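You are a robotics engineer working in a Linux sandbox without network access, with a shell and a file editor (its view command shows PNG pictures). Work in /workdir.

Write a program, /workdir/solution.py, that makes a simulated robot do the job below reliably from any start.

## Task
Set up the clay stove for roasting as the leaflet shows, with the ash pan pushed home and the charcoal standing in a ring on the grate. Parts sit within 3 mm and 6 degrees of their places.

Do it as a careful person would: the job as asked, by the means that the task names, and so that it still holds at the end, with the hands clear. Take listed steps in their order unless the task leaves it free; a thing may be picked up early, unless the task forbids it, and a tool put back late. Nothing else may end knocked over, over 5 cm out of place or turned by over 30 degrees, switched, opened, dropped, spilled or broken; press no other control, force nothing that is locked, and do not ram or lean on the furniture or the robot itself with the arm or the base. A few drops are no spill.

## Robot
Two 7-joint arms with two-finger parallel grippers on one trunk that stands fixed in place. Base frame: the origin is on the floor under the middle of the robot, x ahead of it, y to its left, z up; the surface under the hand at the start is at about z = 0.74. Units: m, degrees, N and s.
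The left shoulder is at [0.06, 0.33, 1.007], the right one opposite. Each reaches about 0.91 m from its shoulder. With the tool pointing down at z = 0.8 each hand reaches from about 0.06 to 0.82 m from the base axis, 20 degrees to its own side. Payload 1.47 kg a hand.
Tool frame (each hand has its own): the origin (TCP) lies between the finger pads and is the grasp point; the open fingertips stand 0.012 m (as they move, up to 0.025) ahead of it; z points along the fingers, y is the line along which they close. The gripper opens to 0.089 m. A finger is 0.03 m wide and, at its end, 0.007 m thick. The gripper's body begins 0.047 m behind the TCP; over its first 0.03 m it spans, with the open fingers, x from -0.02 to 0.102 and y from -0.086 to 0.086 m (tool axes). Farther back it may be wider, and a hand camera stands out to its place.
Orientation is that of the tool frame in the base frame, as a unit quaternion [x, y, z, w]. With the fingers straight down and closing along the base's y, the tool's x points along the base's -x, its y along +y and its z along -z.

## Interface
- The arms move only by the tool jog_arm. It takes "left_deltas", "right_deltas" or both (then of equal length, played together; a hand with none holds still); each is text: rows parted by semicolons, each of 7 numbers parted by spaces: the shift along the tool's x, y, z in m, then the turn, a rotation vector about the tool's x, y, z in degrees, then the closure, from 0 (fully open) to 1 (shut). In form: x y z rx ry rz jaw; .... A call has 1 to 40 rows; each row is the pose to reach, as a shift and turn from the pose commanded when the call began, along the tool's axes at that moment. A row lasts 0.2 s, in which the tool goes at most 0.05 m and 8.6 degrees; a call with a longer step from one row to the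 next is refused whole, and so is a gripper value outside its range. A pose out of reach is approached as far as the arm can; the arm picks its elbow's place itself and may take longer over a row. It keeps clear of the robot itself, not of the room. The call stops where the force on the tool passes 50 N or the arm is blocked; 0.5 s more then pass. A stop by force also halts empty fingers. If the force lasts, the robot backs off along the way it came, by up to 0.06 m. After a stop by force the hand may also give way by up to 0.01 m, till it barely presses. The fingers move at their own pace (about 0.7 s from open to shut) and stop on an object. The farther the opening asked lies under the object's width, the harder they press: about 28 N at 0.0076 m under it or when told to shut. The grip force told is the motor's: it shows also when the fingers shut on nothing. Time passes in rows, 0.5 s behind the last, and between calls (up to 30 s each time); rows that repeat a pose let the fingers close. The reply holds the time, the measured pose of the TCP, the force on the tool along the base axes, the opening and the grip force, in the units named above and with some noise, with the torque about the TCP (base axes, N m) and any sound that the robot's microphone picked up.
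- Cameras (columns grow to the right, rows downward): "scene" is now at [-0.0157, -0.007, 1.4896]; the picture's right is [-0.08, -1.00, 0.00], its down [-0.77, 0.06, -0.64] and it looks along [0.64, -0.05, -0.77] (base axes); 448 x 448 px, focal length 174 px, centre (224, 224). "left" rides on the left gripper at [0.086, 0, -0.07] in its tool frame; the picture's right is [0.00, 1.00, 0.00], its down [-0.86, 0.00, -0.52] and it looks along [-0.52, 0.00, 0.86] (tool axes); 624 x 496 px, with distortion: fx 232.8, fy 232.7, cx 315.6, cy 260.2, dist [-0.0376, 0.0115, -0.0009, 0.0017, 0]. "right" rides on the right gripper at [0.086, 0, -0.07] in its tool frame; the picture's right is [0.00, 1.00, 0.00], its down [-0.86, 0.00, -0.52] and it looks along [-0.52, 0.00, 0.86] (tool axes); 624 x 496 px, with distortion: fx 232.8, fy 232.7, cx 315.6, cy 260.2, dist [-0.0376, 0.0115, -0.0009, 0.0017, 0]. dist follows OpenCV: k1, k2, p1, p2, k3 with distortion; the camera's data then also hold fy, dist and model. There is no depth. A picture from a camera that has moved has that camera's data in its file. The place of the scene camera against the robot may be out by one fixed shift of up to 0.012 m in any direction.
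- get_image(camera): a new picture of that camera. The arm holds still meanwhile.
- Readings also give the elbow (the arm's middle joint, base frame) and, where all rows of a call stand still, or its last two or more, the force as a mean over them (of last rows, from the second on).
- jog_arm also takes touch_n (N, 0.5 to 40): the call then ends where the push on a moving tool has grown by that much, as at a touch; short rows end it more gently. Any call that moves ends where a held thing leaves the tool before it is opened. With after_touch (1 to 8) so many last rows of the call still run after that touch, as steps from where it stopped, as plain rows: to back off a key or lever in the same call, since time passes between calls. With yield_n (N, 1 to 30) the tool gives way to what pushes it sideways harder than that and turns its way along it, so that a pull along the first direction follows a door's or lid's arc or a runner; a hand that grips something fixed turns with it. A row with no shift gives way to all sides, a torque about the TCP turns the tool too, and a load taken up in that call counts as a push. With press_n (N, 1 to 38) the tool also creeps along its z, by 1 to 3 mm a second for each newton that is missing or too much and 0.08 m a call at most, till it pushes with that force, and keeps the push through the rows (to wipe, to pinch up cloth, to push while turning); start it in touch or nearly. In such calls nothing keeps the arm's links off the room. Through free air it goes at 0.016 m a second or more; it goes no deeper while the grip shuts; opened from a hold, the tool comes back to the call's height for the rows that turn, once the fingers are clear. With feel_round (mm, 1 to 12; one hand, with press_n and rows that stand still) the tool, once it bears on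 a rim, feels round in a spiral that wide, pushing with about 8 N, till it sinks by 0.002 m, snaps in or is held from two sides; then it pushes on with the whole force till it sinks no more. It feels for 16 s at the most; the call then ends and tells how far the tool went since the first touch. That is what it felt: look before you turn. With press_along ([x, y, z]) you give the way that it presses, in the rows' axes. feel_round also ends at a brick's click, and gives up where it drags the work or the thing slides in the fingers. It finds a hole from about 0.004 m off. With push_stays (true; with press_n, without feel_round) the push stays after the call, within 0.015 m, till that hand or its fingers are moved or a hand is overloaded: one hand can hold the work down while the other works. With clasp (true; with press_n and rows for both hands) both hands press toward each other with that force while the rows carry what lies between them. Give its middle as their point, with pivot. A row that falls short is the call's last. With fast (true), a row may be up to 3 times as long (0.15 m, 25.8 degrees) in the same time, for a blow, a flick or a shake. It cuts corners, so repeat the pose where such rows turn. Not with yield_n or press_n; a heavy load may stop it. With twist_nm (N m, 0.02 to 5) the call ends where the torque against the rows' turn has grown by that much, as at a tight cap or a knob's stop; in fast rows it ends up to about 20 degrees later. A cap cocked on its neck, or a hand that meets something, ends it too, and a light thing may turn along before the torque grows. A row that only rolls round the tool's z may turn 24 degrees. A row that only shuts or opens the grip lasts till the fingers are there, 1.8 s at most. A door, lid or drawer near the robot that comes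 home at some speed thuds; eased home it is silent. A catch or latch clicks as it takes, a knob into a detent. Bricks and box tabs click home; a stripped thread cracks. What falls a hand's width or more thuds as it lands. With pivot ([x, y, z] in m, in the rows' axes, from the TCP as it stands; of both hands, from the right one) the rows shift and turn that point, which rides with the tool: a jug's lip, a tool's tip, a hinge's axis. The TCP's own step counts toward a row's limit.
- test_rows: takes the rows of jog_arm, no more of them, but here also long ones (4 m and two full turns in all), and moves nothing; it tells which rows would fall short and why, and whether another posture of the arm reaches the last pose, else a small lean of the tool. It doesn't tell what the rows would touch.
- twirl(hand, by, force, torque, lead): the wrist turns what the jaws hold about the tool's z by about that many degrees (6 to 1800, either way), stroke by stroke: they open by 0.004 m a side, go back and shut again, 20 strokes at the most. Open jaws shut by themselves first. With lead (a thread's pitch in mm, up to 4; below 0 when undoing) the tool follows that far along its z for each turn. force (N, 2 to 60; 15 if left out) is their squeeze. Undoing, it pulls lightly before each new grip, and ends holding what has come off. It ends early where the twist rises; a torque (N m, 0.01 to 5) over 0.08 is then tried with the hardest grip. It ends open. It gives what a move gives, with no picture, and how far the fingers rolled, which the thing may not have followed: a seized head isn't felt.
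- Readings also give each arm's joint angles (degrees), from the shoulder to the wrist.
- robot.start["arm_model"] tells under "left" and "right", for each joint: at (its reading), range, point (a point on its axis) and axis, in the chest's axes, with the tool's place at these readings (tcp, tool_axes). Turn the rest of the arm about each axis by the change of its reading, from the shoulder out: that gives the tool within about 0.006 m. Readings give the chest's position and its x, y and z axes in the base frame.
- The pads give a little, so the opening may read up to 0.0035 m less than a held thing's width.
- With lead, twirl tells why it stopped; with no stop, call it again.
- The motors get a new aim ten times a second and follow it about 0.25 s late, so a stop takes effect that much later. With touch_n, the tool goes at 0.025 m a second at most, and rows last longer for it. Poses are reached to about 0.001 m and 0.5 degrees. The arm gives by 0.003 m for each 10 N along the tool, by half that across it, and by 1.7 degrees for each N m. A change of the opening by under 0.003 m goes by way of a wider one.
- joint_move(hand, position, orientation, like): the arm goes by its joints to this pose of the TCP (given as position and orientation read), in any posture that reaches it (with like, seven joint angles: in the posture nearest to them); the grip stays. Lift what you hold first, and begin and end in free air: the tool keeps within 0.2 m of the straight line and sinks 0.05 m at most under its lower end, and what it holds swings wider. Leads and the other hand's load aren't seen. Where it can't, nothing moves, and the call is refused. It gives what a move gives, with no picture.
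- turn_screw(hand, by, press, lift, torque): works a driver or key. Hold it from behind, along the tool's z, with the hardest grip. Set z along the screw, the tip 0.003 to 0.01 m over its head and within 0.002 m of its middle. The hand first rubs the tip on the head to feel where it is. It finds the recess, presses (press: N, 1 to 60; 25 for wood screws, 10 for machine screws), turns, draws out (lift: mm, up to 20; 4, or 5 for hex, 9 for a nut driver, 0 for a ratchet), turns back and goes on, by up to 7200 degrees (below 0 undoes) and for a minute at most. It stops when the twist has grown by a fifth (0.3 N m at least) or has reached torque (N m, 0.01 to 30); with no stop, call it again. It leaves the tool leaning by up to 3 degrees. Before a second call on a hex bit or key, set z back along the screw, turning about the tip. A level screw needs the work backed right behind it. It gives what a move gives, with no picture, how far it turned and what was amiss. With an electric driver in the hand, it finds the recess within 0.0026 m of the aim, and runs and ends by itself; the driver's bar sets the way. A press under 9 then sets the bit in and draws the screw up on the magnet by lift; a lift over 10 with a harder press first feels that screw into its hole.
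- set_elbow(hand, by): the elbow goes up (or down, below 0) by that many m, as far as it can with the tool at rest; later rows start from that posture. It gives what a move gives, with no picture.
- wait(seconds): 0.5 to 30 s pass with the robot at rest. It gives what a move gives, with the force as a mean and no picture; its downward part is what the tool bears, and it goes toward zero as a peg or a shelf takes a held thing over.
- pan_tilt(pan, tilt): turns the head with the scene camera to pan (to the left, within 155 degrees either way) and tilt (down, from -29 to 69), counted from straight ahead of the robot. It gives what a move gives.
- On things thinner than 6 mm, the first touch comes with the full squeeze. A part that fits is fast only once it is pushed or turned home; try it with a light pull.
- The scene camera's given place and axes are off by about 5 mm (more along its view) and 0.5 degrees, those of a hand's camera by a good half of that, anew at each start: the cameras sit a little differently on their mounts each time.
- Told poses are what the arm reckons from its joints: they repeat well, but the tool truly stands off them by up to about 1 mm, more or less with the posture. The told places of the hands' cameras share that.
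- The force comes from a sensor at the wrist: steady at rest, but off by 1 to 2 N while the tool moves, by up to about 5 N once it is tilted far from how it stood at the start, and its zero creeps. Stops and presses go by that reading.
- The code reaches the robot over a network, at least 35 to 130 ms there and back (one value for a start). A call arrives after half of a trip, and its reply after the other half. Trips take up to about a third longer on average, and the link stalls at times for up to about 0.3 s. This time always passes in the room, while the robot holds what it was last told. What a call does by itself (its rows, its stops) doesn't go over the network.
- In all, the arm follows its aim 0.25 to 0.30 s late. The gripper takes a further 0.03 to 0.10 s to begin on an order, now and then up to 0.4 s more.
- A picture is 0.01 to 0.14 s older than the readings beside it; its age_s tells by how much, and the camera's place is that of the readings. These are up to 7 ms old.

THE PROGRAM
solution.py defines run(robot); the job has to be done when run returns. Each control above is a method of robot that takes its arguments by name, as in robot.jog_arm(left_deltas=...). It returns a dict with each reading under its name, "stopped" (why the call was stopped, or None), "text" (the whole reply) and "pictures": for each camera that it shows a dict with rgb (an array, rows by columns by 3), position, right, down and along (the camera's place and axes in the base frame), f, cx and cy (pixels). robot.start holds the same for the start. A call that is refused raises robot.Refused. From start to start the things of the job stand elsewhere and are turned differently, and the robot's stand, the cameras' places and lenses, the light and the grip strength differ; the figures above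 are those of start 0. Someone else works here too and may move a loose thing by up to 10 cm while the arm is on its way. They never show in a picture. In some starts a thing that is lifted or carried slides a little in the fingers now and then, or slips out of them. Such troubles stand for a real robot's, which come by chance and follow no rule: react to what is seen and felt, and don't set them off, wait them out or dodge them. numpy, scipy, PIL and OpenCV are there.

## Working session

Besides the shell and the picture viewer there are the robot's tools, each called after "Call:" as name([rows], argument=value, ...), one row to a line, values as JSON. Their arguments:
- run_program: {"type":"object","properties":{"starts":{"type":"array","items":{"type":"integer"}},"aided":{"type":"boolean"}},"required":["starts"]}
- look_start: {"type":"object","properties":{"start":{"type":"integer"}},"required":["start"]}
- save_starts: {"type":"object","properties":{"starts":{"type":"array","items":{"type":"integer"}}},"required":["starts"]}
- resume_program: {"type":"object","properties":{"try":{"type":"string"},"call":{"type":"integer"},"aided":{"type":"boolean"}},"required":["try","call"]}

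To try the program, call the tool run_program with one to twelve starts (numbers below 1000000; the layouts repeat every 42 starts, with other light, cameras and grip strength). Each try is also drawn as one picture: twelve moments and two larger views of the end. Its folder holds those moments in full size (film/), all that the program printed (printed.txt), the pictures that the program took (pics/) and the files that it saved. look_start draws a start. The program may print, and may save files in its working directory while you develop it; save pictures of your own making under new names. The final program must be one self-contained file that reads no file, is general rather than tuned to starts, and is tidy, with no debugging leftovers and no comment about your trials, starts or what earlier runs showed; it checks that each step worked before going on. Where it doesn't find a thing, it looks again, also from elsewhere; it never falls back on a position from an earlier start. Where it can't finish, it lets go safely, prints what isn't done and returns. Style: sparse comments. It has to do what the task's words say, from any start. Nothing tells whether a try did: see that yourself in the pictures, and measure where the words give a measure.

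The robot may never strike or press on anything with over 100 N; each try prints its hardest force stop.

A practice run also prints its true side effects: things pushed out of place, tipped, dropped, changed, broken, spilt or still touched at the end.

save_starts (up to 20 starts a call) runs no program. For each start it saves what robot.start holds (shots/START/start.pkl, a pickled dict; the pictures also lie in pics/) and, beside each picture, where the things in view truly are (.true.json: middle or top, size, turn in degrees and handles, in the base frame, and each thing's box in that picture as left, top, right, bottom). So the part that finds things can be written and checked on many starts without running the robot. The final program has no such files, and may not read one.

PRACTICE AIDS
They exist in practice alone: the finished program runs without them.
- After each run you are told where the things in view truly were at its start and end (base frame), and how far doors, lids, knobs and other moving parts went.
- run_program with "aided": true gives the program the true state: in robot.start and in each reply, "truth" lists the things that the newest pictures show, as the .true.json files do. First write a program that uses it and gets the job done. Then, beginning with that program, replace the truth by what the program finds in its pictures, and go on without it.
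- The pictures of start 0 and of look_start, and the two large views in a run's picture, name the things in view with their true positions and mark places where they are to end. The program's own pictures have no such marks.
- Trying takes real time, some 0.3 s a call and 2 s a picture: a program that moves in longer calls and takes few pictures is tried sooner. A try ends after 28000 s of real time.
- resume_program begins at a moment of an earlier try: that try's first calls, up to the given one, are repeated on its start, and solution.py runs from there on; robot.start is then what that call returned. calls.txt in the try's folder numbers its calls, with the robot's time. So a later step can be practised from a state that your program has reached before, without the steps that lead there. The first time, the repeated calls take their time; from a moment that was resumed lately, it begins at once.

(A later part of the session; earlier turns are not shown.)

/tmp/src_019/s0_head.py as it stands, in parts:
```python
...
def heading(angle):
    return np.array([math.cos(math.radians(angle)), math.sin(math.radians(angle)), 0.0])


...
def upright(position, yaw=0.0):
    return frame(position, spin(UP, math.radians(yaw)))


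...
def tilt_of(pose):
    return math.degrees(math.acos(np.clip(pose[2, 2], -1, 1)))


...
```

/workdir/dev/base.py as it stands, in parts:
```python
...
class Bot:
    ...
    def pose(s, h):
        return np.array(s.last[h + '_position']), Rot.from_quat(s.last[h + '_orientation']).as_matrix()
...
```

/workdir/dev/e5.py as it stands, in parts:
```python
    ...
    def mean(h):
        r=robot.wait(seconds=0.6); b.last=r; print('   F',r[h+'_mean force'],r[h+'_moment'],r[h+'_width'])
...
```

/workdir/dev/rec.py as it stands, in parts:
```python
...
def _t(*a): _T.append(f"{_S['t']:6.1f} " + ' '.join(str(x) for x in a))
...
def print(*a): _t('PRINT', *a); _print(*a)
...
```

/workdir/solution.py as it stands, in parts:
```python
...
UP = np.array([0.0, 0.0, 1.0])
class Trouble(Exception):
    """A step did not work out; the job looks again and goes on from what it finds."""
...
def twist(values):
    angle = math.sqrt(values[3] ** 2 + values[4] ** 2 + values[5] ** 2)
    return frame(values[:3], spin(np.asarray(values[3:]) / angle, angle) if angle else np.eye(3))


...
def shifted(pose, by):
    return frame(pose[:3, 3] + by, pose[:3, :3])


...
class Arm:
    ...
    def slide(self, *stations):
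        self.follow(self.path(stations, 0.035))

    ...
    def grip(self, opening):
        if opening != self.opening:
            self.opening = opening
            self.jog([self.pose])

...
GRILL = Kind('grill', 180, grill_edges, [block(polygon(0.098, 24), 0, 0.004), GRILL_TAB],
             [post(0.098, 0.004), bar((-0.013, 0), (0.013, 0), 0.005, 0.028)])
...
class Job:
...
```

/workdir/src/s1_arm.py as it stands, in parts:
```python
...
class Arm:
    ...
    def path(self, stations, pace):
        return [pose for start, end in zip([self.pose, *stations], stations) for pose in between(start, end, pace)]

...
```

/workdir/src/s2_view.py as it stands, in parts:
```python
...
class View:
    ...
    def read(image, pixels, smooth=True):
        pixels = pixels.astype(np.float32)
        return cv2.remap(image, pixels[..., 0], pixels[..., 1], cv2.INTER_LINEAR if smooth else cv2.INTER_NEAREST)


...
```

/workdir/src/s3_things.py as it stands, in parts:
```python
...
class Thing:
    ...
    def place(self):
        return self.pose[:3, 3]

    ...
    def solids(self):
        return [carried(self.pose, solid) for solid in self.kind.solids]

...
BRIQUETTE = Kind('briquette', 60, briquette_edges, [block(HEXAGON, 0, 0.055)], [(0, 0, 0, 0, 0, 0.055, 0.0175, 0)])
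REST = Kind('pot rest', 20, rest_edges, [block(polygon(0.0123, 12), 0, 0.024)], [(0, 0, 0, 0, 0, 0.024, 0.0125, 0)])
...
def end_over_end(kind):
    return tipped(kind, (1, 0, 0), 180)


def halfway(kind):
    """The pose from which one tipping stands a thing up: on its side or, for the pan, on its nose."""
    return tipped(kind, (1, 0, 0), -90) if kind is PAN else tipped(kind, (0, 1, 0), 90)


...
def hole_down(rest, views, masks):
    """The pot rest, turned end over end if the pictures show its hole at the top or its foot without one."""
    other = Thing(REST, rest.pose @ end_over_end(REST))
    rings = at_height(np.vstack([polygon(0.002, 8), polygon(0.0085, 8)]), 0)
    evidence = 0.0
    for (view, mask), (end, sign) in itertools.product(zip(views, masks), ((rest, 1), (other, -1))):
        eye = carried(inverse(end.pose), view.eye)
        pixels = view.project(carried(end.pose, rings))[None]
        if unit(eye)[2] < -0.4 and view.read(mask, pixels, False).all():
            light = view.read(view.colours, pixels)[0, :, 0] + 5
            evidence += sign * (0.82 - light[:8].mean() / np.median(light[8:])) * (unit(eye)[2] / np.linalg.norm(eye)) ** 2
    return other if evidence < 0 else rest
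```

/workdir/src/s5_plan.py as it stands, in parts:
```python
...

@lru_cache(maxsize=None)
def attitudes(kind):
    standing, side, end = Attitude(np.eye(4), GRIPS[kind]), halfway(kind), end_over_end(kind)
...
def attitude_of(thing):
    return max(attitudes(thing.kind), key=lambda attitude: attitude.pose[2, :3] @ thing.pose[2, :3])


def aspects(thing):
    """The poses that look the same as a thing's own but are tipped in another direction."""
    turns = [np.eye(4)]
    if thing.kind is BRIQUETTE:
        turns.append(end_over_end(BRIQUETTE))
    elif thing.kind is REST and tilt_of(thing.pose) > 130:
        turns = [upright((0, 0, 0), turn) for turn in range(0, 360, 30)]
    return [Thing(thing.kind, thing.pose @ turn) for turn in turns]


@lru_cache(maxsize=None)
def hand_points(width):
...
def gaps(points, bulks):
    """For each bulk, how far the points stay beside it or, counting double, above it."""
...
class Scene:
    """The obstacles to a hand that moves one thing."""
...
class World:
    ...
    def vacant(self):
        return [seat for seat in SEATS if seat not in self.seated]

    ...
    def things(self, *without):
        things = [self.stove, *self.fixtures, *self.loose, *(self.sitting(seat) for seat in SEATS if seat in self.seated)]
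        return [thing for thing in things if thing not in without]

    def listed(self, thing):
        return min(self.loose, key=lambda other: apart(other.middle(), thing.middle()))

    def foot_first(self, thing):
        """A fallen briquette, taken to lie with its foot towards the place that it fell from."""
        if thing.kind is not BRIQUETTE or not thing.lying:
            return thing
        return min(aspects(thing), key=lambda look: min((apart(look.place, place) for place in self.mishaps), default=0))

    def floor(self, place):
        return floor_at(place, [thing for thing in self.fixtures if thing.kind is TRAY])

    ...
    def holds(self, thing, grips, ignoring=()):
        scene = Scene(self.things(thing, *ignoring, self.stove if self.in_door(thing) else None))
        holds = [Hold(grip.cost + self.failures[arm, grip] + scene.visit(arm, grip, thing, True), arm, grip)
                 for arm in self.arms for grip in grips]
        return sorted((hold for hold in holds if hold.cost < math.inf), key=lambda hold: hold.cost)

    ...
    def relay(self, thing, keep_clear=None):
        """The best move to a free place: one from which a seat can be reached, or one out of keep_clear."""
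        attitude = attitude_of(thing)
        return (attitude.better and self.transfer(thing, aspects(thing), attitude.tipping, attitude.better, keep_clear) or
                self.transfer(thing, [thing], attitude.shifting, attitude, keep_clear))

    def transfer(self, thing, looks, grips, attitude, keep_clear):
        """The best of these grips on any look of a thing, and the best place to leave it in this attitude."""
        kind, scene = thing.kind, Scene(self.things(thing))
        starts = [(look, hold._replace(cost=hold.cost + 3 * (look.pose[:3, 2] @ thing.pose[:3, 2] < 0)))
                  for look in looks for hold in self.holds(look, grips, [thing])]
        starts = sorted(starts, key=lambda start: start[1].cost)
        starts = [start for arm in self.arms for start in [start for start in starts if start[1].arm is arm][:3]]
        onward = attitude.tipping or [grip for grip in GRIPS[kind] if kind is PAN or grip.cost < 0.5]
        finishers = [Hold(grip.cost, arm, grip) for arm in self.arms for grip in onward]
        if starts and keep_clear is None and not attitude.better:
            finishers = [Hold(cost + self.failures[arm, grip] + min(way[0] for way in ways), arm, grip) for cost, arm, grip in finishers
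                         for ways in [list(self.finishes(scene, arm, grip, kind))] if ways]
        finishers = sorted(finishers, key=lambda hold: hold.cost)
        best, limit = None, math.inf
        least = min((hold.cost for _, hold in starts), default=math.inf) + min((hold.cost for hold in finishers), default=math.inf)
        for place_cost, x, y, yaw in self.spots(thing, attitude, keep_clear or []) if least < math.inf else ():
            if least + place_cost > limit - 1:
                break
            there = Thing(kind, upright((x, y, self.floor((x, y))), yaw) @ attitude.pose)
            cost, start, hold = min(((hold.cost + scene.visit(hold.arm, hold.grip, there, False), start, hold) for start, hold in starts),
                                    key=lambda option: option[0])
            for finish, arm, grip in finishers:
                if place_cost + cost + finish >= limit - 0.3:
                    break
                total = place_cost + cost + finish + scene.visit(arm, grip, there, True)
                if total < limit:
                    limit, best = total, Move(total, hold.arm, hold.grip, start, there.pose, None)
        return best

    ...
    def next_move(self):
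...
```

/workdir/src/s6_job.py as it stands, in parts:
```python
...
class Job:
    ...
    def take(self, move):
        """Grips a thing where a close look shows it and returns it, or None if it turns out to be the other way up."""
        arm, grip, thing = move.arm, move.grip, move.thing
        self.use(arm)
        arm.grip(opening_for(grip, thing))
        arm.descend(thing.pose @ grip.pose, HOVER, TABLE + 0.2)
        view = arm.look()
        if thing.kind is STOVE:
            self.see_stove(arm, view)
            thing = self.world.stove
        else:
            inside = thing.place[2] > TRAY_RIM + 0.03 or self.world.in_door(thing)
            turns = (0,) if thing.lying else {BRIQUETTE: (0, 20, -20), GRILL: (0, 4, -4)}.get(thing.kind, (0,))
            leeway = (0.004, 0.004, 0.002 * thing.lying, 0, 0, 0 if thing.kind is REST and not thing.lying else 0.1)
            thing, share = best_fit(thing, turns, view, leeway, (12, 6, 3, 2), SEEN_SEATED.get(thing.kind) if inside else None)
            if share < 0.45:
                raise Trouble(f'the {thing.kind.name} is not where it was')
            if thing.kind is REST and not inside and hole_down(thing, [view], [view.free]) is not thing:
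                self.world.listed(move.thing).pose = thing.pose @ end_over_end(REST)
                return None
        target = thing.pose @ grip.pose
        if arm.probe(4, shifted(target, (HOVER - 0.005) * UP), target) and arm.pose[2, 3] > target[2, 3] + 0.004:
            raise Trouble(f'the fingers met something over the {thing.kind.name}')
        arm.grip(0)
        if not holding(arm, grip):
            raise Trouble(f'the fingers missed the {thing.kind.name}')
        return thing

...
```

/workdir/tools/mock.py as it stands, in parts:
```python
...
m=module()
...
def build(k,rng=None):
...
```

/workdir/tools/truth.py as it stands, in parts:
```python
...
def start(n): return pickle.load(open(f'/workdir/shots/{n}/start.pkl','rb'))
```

```bash
cd /workdir && cat tools/mock.py && cat > tools/lay.py <<'EOF'
import sys; sys.path.insert(0,'/workdir/tools')
from mock import *
def play(W,mv):
    if mv.thing.kind is m.STOVE: W.stove=m.Thing(m.STOVE,mv.goal); return
    W.loose.remove(W.listed(mv.thing))
    if mv.seat: W.seated.add(mv.seat)
    else: W.loose.append(m.Thing(mv.thing.kind,mv.goal))
rng=np.random.default_rng(int(sys.argv[1])); tot=dict(n=0,stuck=0,flip=0,shift=0)
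for k in range(int(sys.argv[1]),42,2):
    W=build(k)
    while W.vacant()[0].kind is not m.BRIQUETTE: play(W,W.next_move())
    B=[t for t in W.loose if t.kind is m.BRIQUETTE]; others=[t for t in W.loose if t.kind is not m.BRIQUETTE]; res=[]
    for b in B:
        W.loose=list(others)
        for _ in range(200):
            yaw=rng.uniform(0,360); p=b.place[:2]+m.heading(yaw+rng.normal(0,15))[:2]*rng.uniform(.04,.09)
            th=m.Thing(m.BRIQUETTE,m.upright((*p,W.floor(p)),yaw)@m.halfway(m.BRIQUETTE))
            pts=np.vstack([np.linspace(s,s.mean(0),4).reshape(-1,3) for s in th.solids()]); pts[:,2]=.75
            if m.gaps(pts,m.Scene(W.things()).bulks).min()>0.002: break
        W.loose.append(th); out=''
        for i in range(5):
            L=[t for t in W.loose if t.lying]
            if not L: break
            mv=W.next_move()
            if mv is None: out+='X'; break
            if mv.thing.kind is not m.BRIQUETTE: out+='u'
            elif m.Thing(m.BRIQUETTE,mv.goal).lying: out+='s'
            else: out+='t' if mv.thing.pose[:3,2]@L[0].pose[:3,2]>0 else 'F'
            play(W,mv)
        else: out+='X'
        tot['n']+=1; tot['stuck']+='X' in out; tot['flip']+='F' in out; tot['shift']+='s' in out
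        res.append(out+(str(p.round(2)) if 'X' in out else ''))
    print(k,*res,flush=True)
print(tot)
EOF
export OMP_NUM_THREADS=1; python tools/lay.py 0 > /tmp/a0 2>&1 & OMP_NUM_THREADS=1 python tools/lay.py 1 > /tmp/a1 2>&1; wait; sort -n /tmp/a0 /tmp/a1
```

```text
import sys; sys.path.insert(0,'/workdir/tools')
from data import *
import time,types,math
m=module()
L=pickle.load(open('/workdir/dev/layouts.pkl','rb'))
KINDS={'clay stove':m.STOVE,'ash pan':m.PAN,'clay grate':m.GRATE,'charcoal briquette':m.BRIQUETTE,'pot rest':m.REST,'round grill':m.GRILL,'charcoal tray':m.TRAY,'grill tray':m.TRAY}
st=pickle.load(open('/workdir/shots/0/start.pkl','rb')); rb=types.SimpleNamespace(start=st)
def build(k,rng=None):
    W=m.World([m.Arm(rb,'left'),m.Arm(rb,'right')])
    for t in L[k]:
        if t['name'] not in KINDS: continue
        th=m.Thing(KINDS[t['name']],tpose(m,t))
        if th.kind is m.STOVE: W.stove=th
        elif th.kind is m.TRAY: W.fixtures.append(th)
        else: W.loose.append(th)
        if t['name']=='grill tray': W.fixtures.append(m.Thing(m.LEAFLET,m.upright((0.875 if t['centre'][0]<.644 else .925,t['centre'][1]+.02,.74),-90)))
    for kind,n in((m.BRIQUETTE,6),(m.REST,3)):
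        while sum(t.kind is kind for t in W.loose)<n:
            for d in np.arange(.18,.3,.01):
                th=m.Thing(kind,m.upright(W.stove.place+d*m.heading(m.bearing(W.stove.place)),0))
                if m.gaps(th.solids()[0]+(0,0,.004),m.Scene(W.things()).bulks).min()>.005: break
            W.loose.append(th)
    return W
def pitch(P): return round(math.degrees(math.acos(min(1,-P[2,2]))))
def play(W,verbose=False):
    out=[]; s0=W.stove; worst=0
    for i in range(40):
        if not W.vacant(): break
        t=time.time(); mv=W.next_move(); worst=max(worst,time.time()-t)
        if mv is None: out.append('STUCK-'+W.vacant()[0].kind.name); break
        c={m.STOVE:'S',m.PAN:'P',m.GRATE:'G',m.BRIQUETTE:'B',m.REST:'R',m.GRILL:'L'}[mv.thing.kind]
        p=pitch(mv.thing.pose@mv.grip.pose)
        out.append((c if mv.seat or c=='S' else '~'+c.lower())+mv.arm.name[0]+(str(p) if p else ''))
        if verbose: print(out[-1],np.round(mv.thing.place[:2],3),round(mv.thing.yaw),'->',np.round(mv.goal[:2,3],3),round(m.yaw_of(mv.goal)),round(mv.cost,1),round(time.time()-t,1))
        if c=='S': W.stove=m.Thing(m.STOVE,m.blend(W.stove.pose,mv.goal,.96)); continue
        W.loose.remove(min(W.loose,key=lambda t:m.apart(t.middle(),mv.thing.middle())))
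        if mv.seat: W.seated.add(mv.seat)
        else: W.loose.append(m.Thing(mv.thing.kind,mv.goal))
    return f"{m.apart(s0.place,W.stove.place)*100:.0f}cm {m.wrap(W.stove.yaw-s0.yaw):.0f}d {worst:.0f}s "+' '.join(out)
if __name__=='__main__':
    ks=[int(a) for a in sys.argv[1:]]
    for k in ks: print(k,play(build(k),len(ks)==1),flush=True)
0 t t X[ 0.81 -0.01] t t F
{'n': 126, 'stuck': 1, 'flip': 42, 'shift': 13}
{'n': 126, 'stuck': 7, 'flip': 43, 'shift': 7}
1 t st t st uF F
2 F F t F t t
3 t t t F F F
4 t X[ 0.91 -0.03] t F F t
5 t t t t F t
6 F F F t st t
7 t t F t F F
8 F t t F st F
9 t st t F F F
10 t t t t F t
11 t F t F t F
12 t F t t F F
13 t t st t st F
14 F t F t t X[ 0.82 -0.05]
15 t F st t F F
16 st t st t t F
17 t t t F F t
18 F t X[ 0.88 -0.05] F F st
19 st t t t t t
20 F t F F t t
21 t st t t t F
22 t t t t t t
23 st t t st F t
24 t st t F F F
25 t F t F t st
26 st t t t F F
27 F t st t F t
28 t F t F t t
29 t t X[0.86 0.07] t t t
30 F t t t F X[0.81 0.04]
31 t F t t t F
32 F t t t t X[ 0.89 -0.02]
33 t t t F t F
34 t F t t F F
35 F t t t t st
36 F t t t t F
37 F t t t F F
38 t t t t t F
39 F t t F F t
40 t t X[ 0.87 -0.11] F t F
41 F t t F F F
```

```bash
cd /workdir && cp -r src /tmp/src_028 && python - <<'EOF'
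p='src/s5_plan.py'; s=open(p).read()
old=s[s.index("def aspects(thing):"):s.index("@lru_cache(maxsize=None)\ndef hand_points")]
new='''def aspects(thing):
    """The poses that are as good as a thing's own but are tipped in another direction."""
    turns = range(0, 360, 30) if thing.kind is REST and tilt_of(thing.pose) > 130 else [0]
    return [Thing(thing.kind, thing.pose @ upright((0, 0, 0), turn)) for turn in turns]


def reversal(thing):
    return Thing(thing.kind, thing.pose @ end_over_end(thing.kind))


'''
s=s.replace(old,new)
s=s.replace("return min(aspects(thing), key=lambda look:","return min(thing, reversal(thing), key=lambda look:")
old=s[s.index("        attitude = attitude_of(thing)\n        return (attitude.better and"):s.index("    def transfer(")]
new='''        attitude = attitude_of(thing)
        move = (attitude.better and self.transfer(thing, aspects(thing), attitude.tipping, attitude.better, keep_clear) or
                self.transfer(thing, [thing], attitude.shifting, attitude, keep_clear))
        if move is None and thing.kind is BRIQUETTE and thing.lying:
            return self.transfer(thing, [reversal(thing)], attitude.tipping, attitude.better, keep_clear)
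        return move

'''
s=s.replace(old,new)
old=s[s.index("        starts = [(look, hold._replace"):s.index("        starts = [start for arm in self.arms")]
new='''        starts = sorted(((look, hold) for look in looks for hold in self.holds(look, grips, [thing])), key=lambda start: start[1].cost)
'''
s=s.replace(old,new)
s=s.replace('''def reversal(thing):
    return Thing(thing.kind, thing.pose @ end_over_end(thing.kind))


''','')
open(p,'w').write(s)
p='src/s3_things.py'; s=open(p).read()
s=s.replace('''def halfway(kind):''','''def reversal(thing):
    return Thing(thing.kind, thing.pose @ end_over_end(thing.kind))


def halfway(kind):''')
s=s.replace("other = Thing(REST, rest.pose @ end_over_end(REST))","other = reversal(rest)")
open(p,'w').write(s)
p='src/s6_job.py'; s=open(p).read()
s=s.replace("self.world.listed(move.thing).pose = thing.pose @ end_over_end(REST)","self.world.listed(move.thing).pose = reversal(thing).pose")
open(p,'w').write(s)
EOF
diff -r /tmp/src_028 src; export OMP_NUM_THREADS=1; python tools/lay.py 0 > /tmp/a0 2>&1 & OMP_NUM_THREADS=1 python tools/lay.py 1 > /tmp/a1 2>&1; wait; sort -n /tmp/a0 /tmp/a1
```

```text
diff -r /tmp/src_028/s3_things.py src/s3_things.py
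163a164,167
> def reversal(thing):
>     return Thing(thing.kind, thing.pose @ end_over_end(thing.kind))
> 
> 
181c185
<     other = Thing(REST, rest.pose @ end_over_end(REST))
---
>     other = reversal(rest)
diff -r /tmp/src_028/s5_plan.py src/s5_plan.py
108,114c108,110
<     """The poses that look the same as a thing's own but are tipped in another direction."""
<     turns = [np.eye(4)]
<     if thing.kind is BRIQUETTE:
<         turns.append(end_over_end(BRIQUETTE))
<     elif thing.kind is REST and tilt_of(thing.pose) > 130:
<         turns = [upright((0, 0, 0), turn) for turn in range(0, 360, 30)]
<     return [Thing(thing.kind, thing.pose @ turn) for turn in turns]
---
>     """The poses that are as good as a thing's own but are tipped in another direction."""
>     turns = range(0, 360, 30) if thing.kind is REST and tilt_of(thing.pose) > 130 else [0]
>     return [Thing(thing.kind, thing.pose @ upright((0, 0, 0), turn)) for turn in turns]
247c243
<         return min(aspects(thing), key=lambda look: min((apart(look.place, place) for place in self.mishaps), default=0))
---
>         return min(thing, reversal(thing), key=lambda look: min((apart(look.place, place) for place in self.mishaps), default=0))
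336c332
<         return (attitude.better and self.transfer(thing, aspects(thing), attitude.tipping, attitude.better, keep_clear) or
---
>         move = (attitude.better and self.transfer(thing, aspects(thing), attitude.tipping, attitude.better, keep_clear) or
337a334,336
>         if move is None and thing.kind is BRIQUETTE and thing.lying:
>             return self.transfer(thing, [reversal(thing)], attitude.tipping, attitude.better, keep_clear)
>         return move
342,344c341
<         starts = [(look, hold._replace(cost=hold.cost + 3 * (look.pose[:3, 2] @ thing.pose[:3, 2] < 0)))
<                   for look in looks for hold in self.holds(look, grips, [thing])]
<         starts = sorted(starts, key=lambda start: start[1].cost)
---
>         starts = sorted(((look, hold) for look in looks for hold in self.holds(look, grips, [thing])), key=lambda start: start[1].cost)
diff -r /tmp/src_028/s6_job.py src/s6_job.py
194c194
<                 self.world.listed(move.thing).pose = thing.pose @ end_over_end(REST)
---
>                 self.world.listed(move.thing).pose = reversal(thing).pose
0 t t X[ 0.81 -0.01] t t st
{'n': 126, 'stuck': 1, 'flip': 0, 'shift': 51}
{'n': 126, 'stuck': 7, 'flip': 0, 'shift': 48}
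1 t st t st ust st
2 st st t st t t
3 t t t st st st
4 t X[ 0.91 -0.03] t st st t
5 t t t t st t
6 st st st t st t
7 t t st t st st
8 st t t st st t
9 t st t st st st
10 t t t t st t
11 t st t st t t
12 t st t t st st
13 t t st t st st
14 st t st t t X[ 0.82 -0.05]
15 t st st t st st
16 st t st t t st
17 t t t st st t
18 st t X[ 0.88 -0.05] st st st
19 st t t t t t
20 st t st st t t
21 t st t t t st
22 t t t t t t
23 st t t st st t
24 t st t st st st
25 t t t st t st
26 st t t t st st
27 st t st t st t
28 t st t st t t
29 t t X[0.86 0.07] t t t
30 st t t t st X[0.81 0.04]
31 t st t t t st
32 st t t t t X[ 0.89 -0.02]
33 t t t st t st
34 t st t t st st
35 st t t t t st
36 st t t t t st
37 st t t t st t
38 t t t t t st
39 st t t t st t
40 t t X[ 0.87 -0.11] st t t
41 st t t st st st
```

```bash
cd /workdir && python - <<'EOF'
p='src/s5_plan.py'; s=open(p).read()
old=s[s.index("        move = (attitude.better and"):s.index("    def transfer(")]
new='''        return (attitude.better and self.transfer(thing, aspects(thing), attitude.tipping, attitude.better, keep_clear) or
                self.transfer(thing, [thing], attitude.shifting, attitude, keep_clear))

'''
s=s.replace(old,new); open(p,'w').write(s)
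EOF
cat dev/inject.py; grep -h "LYING" runs/*/trace.txt | awk '{print $3,$4,$5,$7,$8,$9}' | cut -c1-120 | tail -40
```

```text
# ---- fault injection
_rng = np.random.default_rng(int(time.time()) % 1000)
def _err(size, turn):
    return np.r_[size * heading(_rng.uniform(0, 360)), 0, 0, math.radians(turn) * _rng.choice([-1, 1])]
_ERR = {1: _err(0, 7), 2: _err(0.0035, 0), 4: _err(0, 7), 6: _err(0.003, 2), 7: _err(0.003, 0), 11: _err(*[(0.004, 0), (0, 7)][_rng.integers(2)])}
_lower = Job.lower
def _lower2(self, move, target):
    i = SEATS.index(move.seat) if move.seat else None
    if i in _ERR:
        e = _ERR.pop(i); _t('INJECT', i, np.round(e, 4)); target = nudged(target, e)
    _lower(self, move, target)
Job.lower = _lower2
_work = Job.work
def _work2(self):
    try:
        self.survey(); W = self.world
        standing, lying, inverted = attitudes(REST)
        rests = sorted((t for t in W.loose if t.kind is REST), key=lambda t: apart(t.place, (0.5, -0.3)))
        for rest, steps in zip(rests, (2, 1)):
            for step in range(steps):
                if step == 0:
                    mv = W.transfer(rest, [Thing(REST, rest.pose @ upright((0, 0, 0), a)) for a in range(0, 360, 30)], TIPPING[REST], lying, [])
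                else:
                    mv = W.transfer(rest, [rest], inverted.tipping, inverted, [])
                _t('INJECT tip', mv and _p(mv.goal))
                if mv:
                    self.carry(mv); rest = W.loose[-1]
    except Trouble as e:
        _t('INJECT trouble', e)
    _work(self)
Job.work = _work2
pot rest LYING (0.5800,-0.1755,0.7523,90.0) -> (0.5800,-0.1635,0.7400,30.0)
pot rest LYING (0.6919,-0.1597,0.7523,-150.9) -> (0.6550,-0.1885,0.7400,60.0)
pot rest LYING (0.3788,-0.2335,0.7640,89.0) -> (0.3800,-0.2969,0.7523,90.0)
pot rest LYING (0.3800,-0.2969,0.7523,90.0) -> (0.3800,-0.2849,0.7400,90.0)
briquette LYING right -> (0.3800,-0.1198,0.7400,90.0) seat
pot rest LYING (0.4037,-0.1824,0.7640,-62.3) -> (0.3800,-0.0875,0.7523,-90.0)
pot rest LYING (0.3800,-0.0875,0.7523,-90.0) -> (0.3800,-0.0995,0.7400,120.0)
pot rest LYING (0.4319,-0.2620,0.7523,81.1) -> (0.4300,-0.2745,0.7400,90.0)
pot rest LYING (0.4296,-0.2715,0.7640,90.0) -> (0.4300,-0.2865,0.7523,90.0)
pot rest LYING (0.4300,-0.2865,0.7523,90.0) -> (0.4300,-0.2745,0.7400,90.0)
pot rest LYING (0.4033,-0.3446,0.7523,-89.5) -> (0.4050,-0.3482,0.7400,90.0)
pot rest LYING (0.4048,-0.3476,0.7640,90.0) -> (0.4050,-0.3602,0.7523,90.0)
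pot rest LYING (0.4050,-0.3602,0.7523,90.0) -> (0.4050,-0.3482,0.7400,90.0)
pot rest LYING (0.4807,-0.1362,0.7523,89.2) -> (0.4300,-0.1716,0.7400,180.0)
pot rest LYING (0.4271,-0.1711,0.7640,120.0) -> (0.4050,-0.2346,0.7523,-90.0)
pot rest LYING (0.4050,-0.2346,0.7523,-90.0) -> (0.4050,-0.2466,0.7400,90.0)
pot rest LYING (0.4311,-0.3453,0.7640,-93.2) -> (0.4300,-0.3586,0.7523,90.0)
pot rest LYING (0.4300,-0.3586,0.7523,90.0) -> (0.4300,-0.3466,0.7400,60.0)
pot rest LYING (0.5804,-0.1649,0.7640,27.7) -> (0.6050,-0.1016,0.7523,-90.0)
pot rest LYING (0.6050,-0.1016,0.7523,-90.0) -> (0.6050,-0.0886,0.7400,60.0)
pot rest LYING (0.6902,-0.1580,0.7523,-152.6) -> (0.6300,-0.0136,0.7400,90.0)
pot rest LYING (0.4885,-0.1279,0.7523,-125.4) -> (0.4800,-0.1353,0.7400,60.0)
pot rest LYING (0.3782,-0.1867,0.7640,-151.0) -> (0.4050,-0.1223,0.7523,90.0)
pot rest LYING (0.4050,-0.1223,0.7523,90.0) -> (0.4050,-0.1103,0.7400,-90.0)
pot rest LYING (0.3781,-0.2333,0.7640,-119.3) -> (0.3800,-0.2980,0.7523,90.0)
pot rest LYING (0.3800,-0.2980,0.7523,90.0) -> (0.3800,-0.2860,0.7400,90.0)
pot rest LYING (0.4038,-0.2468,0.7640,88.0) -> (0.4300,-0.2129,0.7523,-90.0)
pot rest LYING (0.4300,-0.2129,0.7523,-90.0) -> (0.4300,-0.2249,0.7400,90.0)
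pot rest LYING (0.4496,-0.1892,0.7523,38.9) -> (0.4550,-0.2001,0.7400,-90.0)
pot rest LYING (0.4284,-0.2025,0.7497,36.0) -> (0.4300,-0.2121,0.7523,90.0)
pot rest LYING (0.4171,-0.1611,0.7523,38.4) -> (0.4050,-0.1499,0.7400,-120.0)
pot rest LYING (0.3960,-0.1750,0.7498,37.0) -> (0.3990,-0.1853,0.7523,60.0)
pot rest LYING (0.3990,-0.1853,0.7523,60.0) -> (0.4050,-0.1749,0.7400,90.0)
pot rest LYING (0.3812,-0.3330,0.7523,88.7) -> (0.3800,-0.3249,0.7400,90.0)
pot rest LYING (0.3803,-0.3581,0.7508,87.8) -> (0.3800,-0.3499,0.7400,90.0)
briquette LYING left -> (0.6800,0.3058,0.7450,30.0) seat
briquette LYING left -> (0.6050,0.2291,0.7450,0.0) seat
briquette LYING right -> (0.6050,-0.0450,0.7400,60.0) seat
briquette LYING left -> (0.5800,0.2680,0.7450,0.0) seat
briquette LYING right -> (0.3800,0.2566,0.7400,120.0) seat
```

```bash
cd /workdir && cat > dev/inject2.py <<'EOF'


# ---- fault injection: drop briquettes
_N = dict(left=4)
_set_down = Job.set_down
def _set_down2(self, move, held):
    if move.thing.kind is BRIQUETTE and not move.thing.lying and move.seat and _N['left'] and move.thing.place[0] < 0.7:
        _N['left'] -= 1; arm = move.arm; _t('INJECT drop')
        arm.slide(shifted(arm.pose, -0.04 * UP) @ twist([0, 0, 0, 0, 0.12 * (-1) ** _N['left'], 0]))
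        arm.grip(0.05)
        raise Trouble('a thing slipped out (injected)')
    _set_down(self, move, held)
Job.set_down = _set_down2
_carry = Job.carry
def _carry2(self, move):
    if move.thing.kind is GRILL: self.world.seated.add(move.seat); return
    _carry(self, move)
Job.carry = _carry2
EOF
cat src/s*.py dev/rec.py dev/inject2.py > solution.py
```

```text
(no output)
```

Call:
run_program(starts=[8,23,35,5], aided=true)

```text
start 8: the program ran to its end; ended at 961 s after 480 calls; force stops 0; side effects: none; picture: runs/031_start8/film.png
truly, at the start (base frame, m): clay stove middle [0.547, 0.044, 0.821], turned -58.0 degrees; ash pan middle [0.876, 0.127, 0.753], turned -59.0 degrees; clay grate middle [0.774, 0.349, 0.762], turned 39.0 degrees; charcoal briquette middle [0.439, 0.282, 0.767], turned 121.0 degrees; charcoal briquette middle [0.43, 0.385, 0.767], turned -127.0 degrees; charcoal briquette middle [0.609, 0.442, 0.772], turned -166.0 degrees; charcoal briquette middle [0.551, 0.42, 0.772], turned 122.0 degrees; charcoal briquette middle [0.747, 0.152, 0.767], turned 172.0 degrees; charcoal briquette middle [0.564, 0.225, 0.767], turned 58.0 degrees; pot rest middle [0.65, -0.457, 0.752], turned 7.0 degrees; pot rest middle [0.74, -0.102, 0.752], turned 127.0 degrees; pot rest middle [0.414, -0.182, 0.752], turned -70.0 degrees; round grill middle [0.696, -0.258, 0.759], turned 2.0 degrees
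truly, at the end (base frame, m): clay stove middle [0.547, 0.044, 0.821], turned -58.0 degrees; ash pan middle [0.505, 0.018, 0.767], turned -58.0 degrees; clay grate middle [0.546, 0.045, 0.832], turned -58.0 degrees; charcoal briquette middle [0.588, 0.046, 0.854], turned 62.0 degrees; charcoal briquette middle [0.567, 0.081, 0.854], turned -118.0 degrees; charcoal briquette middle [0.525, 0.079, 0.854], turned -178.0 degrees; charcoal briquette middle [0.527, 0.009, 0.854], turned 2.0 degrees; charcoal briquette middle [0.505, 0.044, 0.854], turned 61.0 degrees; charcoal briquette middle [0.627, 0.143, 0.756], turned -92.0 degrees; pot rest middle [0.65, -0.457, 0.752], turned 7.0 degrees; pot rest middle [0.74, -0.102, 0.752], turned 127.0 degrees; pot rest middle [0.414, -0.182, 0.752], turned -70.0 degrees; round grill middle [0.696, -0.258, 0.759], turned 2.0 degrees
Looking again, as a thing slipped out (injected).
Looking again, as a thing slipped out (injected).
Looking again, as a thing slipped out (injected).
Looking again, as a thing slipped out (injected).
Looking again, as the briquette is not where it was.
Looking again, as the left arm stopped short.
Looking again, as there is no way on with the briquette.
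Not in place: 1 briquette, 3 pot rest, 1 grill

start 23: the program ran to its end; ended at 1032 s after 500 calls; force stops 0; side effects: none; picture: runs/031_start23/film.png
truly, at the start (base frame, m): clay stove middle [0.619, 0.1, 0.821], turned -93.0 degrees; ash pan middle [0.691, 0.342, 0.758], turned -90.0 degrees; clay grate middle [0.679, 0.48, 0.762], turned 17.0 degrees; charcoal briquette middle [0.537, 0.259, 0.767], turned 9.0 degrees; charcoal briquette middle [0.605, 0.615, 0.767], turned -9.0 degrees; charcoal briquette middle [0.527, 0.417, 0.772], turned 106.0 degrees; charcoal briquette middle [0.613, 0.245, 0.767], turned -99.0 degrees; charcoal briquette middle [0.367, 0.164, 0.767], turned -63.0 degrees; charcoal briquette middle [0.391, 0.463, 0.767], turned -147.0 degrees; pot rest middle [0.682, -0.06, 0.752], turned -5.0 degrees; pot rest middle [0.477, -0.02, 0.752], turned -173.0 degrees; pot rest middle [0.379, -0.159, 0.752], turned -151.0 degrees; round grill middle [0.667, -0.225, 0.759], turned -90.0 degrees; grill tray middle [0.622, -0.225, 0.747], turned -90.0 degrees
truly, at the end (base frame, m): clay stove middle [0.619, 0.1, 0.821], turned -93.0 degrees; ash pan middle [0.569, 0.103, 0.767], turned -93.0 degrees; clay grate middle [0.619, 0.1, 0.832], turned 86.0 degrees; charcoal briquette middle [0.617, 0.059, 0.854], turned -33.0 degrees; charcoal briquette middle [0.622, 0.141, 0.854], turned -94.0 degrees; charcoal briquette middle [0.585, 0.122, 0.854], turned 87.0 degrees; charcoal briquette middle [0.653, 0.078, 0.854], turned -93.0 degrees; charcoal briquette middle [0.656, 0.118, 0.854], turned -33.0 degrees; charcoal briquette middle [0.583, 0.082, 0.854], turned 87.0 degrees; pot rest middle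 [0.571, 0.027, 0.902], turned 21.0 degrees; pot rest middle [0.58, 0.178, 0.902], turned -133.0 degrees; pot rest middle [0.706, 0.095, 0.902], turned -42.0 degrees; round grill middle [0.667, -0.225, 0.759], turned -90.0 degrees; red napkin middle [0.483, -0.708, 0.757], its own corners [[0.414, -0.629, 0.741], [0.411, -0.782, 0.741], [0.55, -0.757, 0.741], [0.531, -0.619, 0.743]], 28% lying open
Looking again, as a thing slipped out (injected).
Looking again, as a thing slipped out (injected).
Looking again, as a thing slipped out (injected).
Looking again, as a thing slipped out (injected).
The stove is set up.

start 35: the program ran to its end; ended at 1308 s after 644 calls; force stops 0; side effects: none; picture: runs/031_start35/film.png
truly, at the start (base frame, m): clay stove middle [0.493, 0.062, 0.821], turned 2.0 degrees; ash pan middle [0.773, 0.046, 0.753], turned -106.0 degrees; clay grate middle [0.719, 0.405, 0.762], turned -85.0 degrees; charcoal briquette middle [0.537, 0.436, 0.772], turned -11.0 degrees; charcoal briquette middle [0.615, 0.393, 0.772], turned 74.0 degrees; charcoal briquette middle [0.416, 0.453, 0.767], turned 101.0 degrees; charcoal briquette middle [0.415, 0.347, 0.767], turned -70.0 degrees; charcoal briquette middle [0.781, 0.306, 0.772], turned 124.0 degrees; charcoal briquette middle [0.373, 0.278, 0.767], turned 68.0 degrees; pot rest middle [0.56, -0.169, 0.752], turned -112.0 degrees; pot rest middle [0.649, -0.106, 0.752], turned -78.0 degrees; pot rest middle [0.504, -0.099, 0.752], turned 116.0 degrees; round grill middle [0.651, -0.354, 0.759], turned -95.0 degrees
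truly, at the end (base frame, m): clay stove middle [0.492, 0.053, 0.821], turned 5.0 degrees; ash pan middle [0.497, 0.004, 0.767], turned 5.0 degrees; clay grate middle [0.491, 0.053, 0.832], turned -55.0 degrees; charcoal briquette middle [0.468, 0.087, 0.854], turned -175.0 degrees; charcoal briquette middle [0.509, 0.091, 0.854], turned -175.0 degrees; charcoal briquette middle [0.474, 0.015, 0.854], turned -175.0 degrees; charcoal briquette middle [0.45, 0.05, 0.854], turned 5.0 degrees; charcoal briquette middle [0.515, 0.02, 0.854], turned 65.0 degrees; charcoal briquette middle [0.532, 0.057, 0.854], turned 5.0 degrees; pot rest middle [0.42, 0.003, 0.902], turned 30.0 degrees; pot rest middle [0.572, 0.016, 0.902], turned 95.0 degrees; pot rest middle [0.484, 0.14, 0.902], turned -33.0 degrees; round grill middle [0.651, -0.354, 0.759], turned -95.0 degrees
Looking again, as a thing slipped out (injected).
Looking again, as a thing slipped out (injected).
Looking again, as a thing slipped out (injected).
Looking again, as a thing slipped out (injected).
Looking again, as a thing slipped out of the left hand.
Looking again, as a thing slipped out of the right hand.
Looking again, as the briquette is not where it was.
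The stove is set up.

start 5: the program ran to its end; ended at 1382 s after 698 calls; force stops 0; side effects: none; picture: runs/031_start5/film.png
truly, at the start (base frame, m): clay stove middle [0.609, 0.307, 0.821], turned -178.0 degrees; ash pan middle [0.732, 0.546, 0.758], turned -90.0 degrees; clay grate middle [0.75, 0.674, 0.762], turned -90.0 degrees; charcoal briquette middle [0.59, 0.458, 0.767], turned 88.0 degrees; charcoal briquette middle [0.537, 0.531, 0.772], turned -139.0 degrees; charcoal briquette middle [0.457, 0.371, 0.767], turned 71.0 degrees; charcoal briquette middle [0.571, 0.682, 0.772], turned 10.0 degrees; charcoal briquette middle [0.384, 0.387, 0.767], turned -115.0 degrees; pot rest middle [0.471, -0.076, 0.757], turned -107.0 degrees; pot rest middle [0.42, 0.213, 0.752], turned -71.0 degrees; pot rest middle [0.47, 0.097, 0.757], turned -96.0 degrees; round grill middle [0.636, -0.014, 0.759], turned -9.0 degrees; grill tray middle [0.604, -0.018, 0.747], turned -92.0 degrees; charcoal tray middle [0.662, 0.628, 0.747], turned -90.0 degrees
truly, at the end (base frame, m): clay stove middle [0.63, 0.258, 0.821], turned -167.0 degrees; ash pan middle [0.62, 0.306, 0.767], turned -167.0 degrees; clay grate middle [0.63, 0.258, 0.832], turned -107.0 degrees; charcoal briquette middle [0.658, 0.227, 0.854], turned -167.0 degrees; charcoal briquette middle [0.603, 0.288, 0.854], turned 73.0 degrees; charcoal briquette middle [0.618, 0.219, 0.854], turned -47.0 degrees; charcoal briquette middle [0.59, 0.249, 0.854], turned -167.0 degrees; charcoal briquette middle [0.67, 0.267, 0.854], turned -47.0 degrees; charcoal briquette middle [0.643, 0.296, 0.854], turned -107.0 degrees; pot rest middle [0.546, 0.284, 0.902], turned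 -137.0 degrees; pot rest middle [0.65, 0.173, 0.902], turned -17.0 degrees; pot rest middle [0.694, 0.318, 0.902], turned 29.0 degrees; round grill middle [0.636, -0.014, 0.759], turned -9.0 degrees; red napkin middle [0.482, -0.508, 0.757], its own corners [[0.414, -0.429, 0.741], [0.411, -0.582, 0.741], [0.549, -0.557, 0.741], [0.531, -0.419, 0.743]], 28% lying open
Looking again, as the fingers met something over the ash pan.
Looking again, as a thing slipped out (injected).
Looking again, as a thing slipped out (injected).
Looking again, as a thing slipped out (injected).
Looking again, as a thing slipped out (injected).
Looking again, as a thing slipped out of the left hand.
Looking again, as a thing slipped out of the left hand.
The stove is set up.
```

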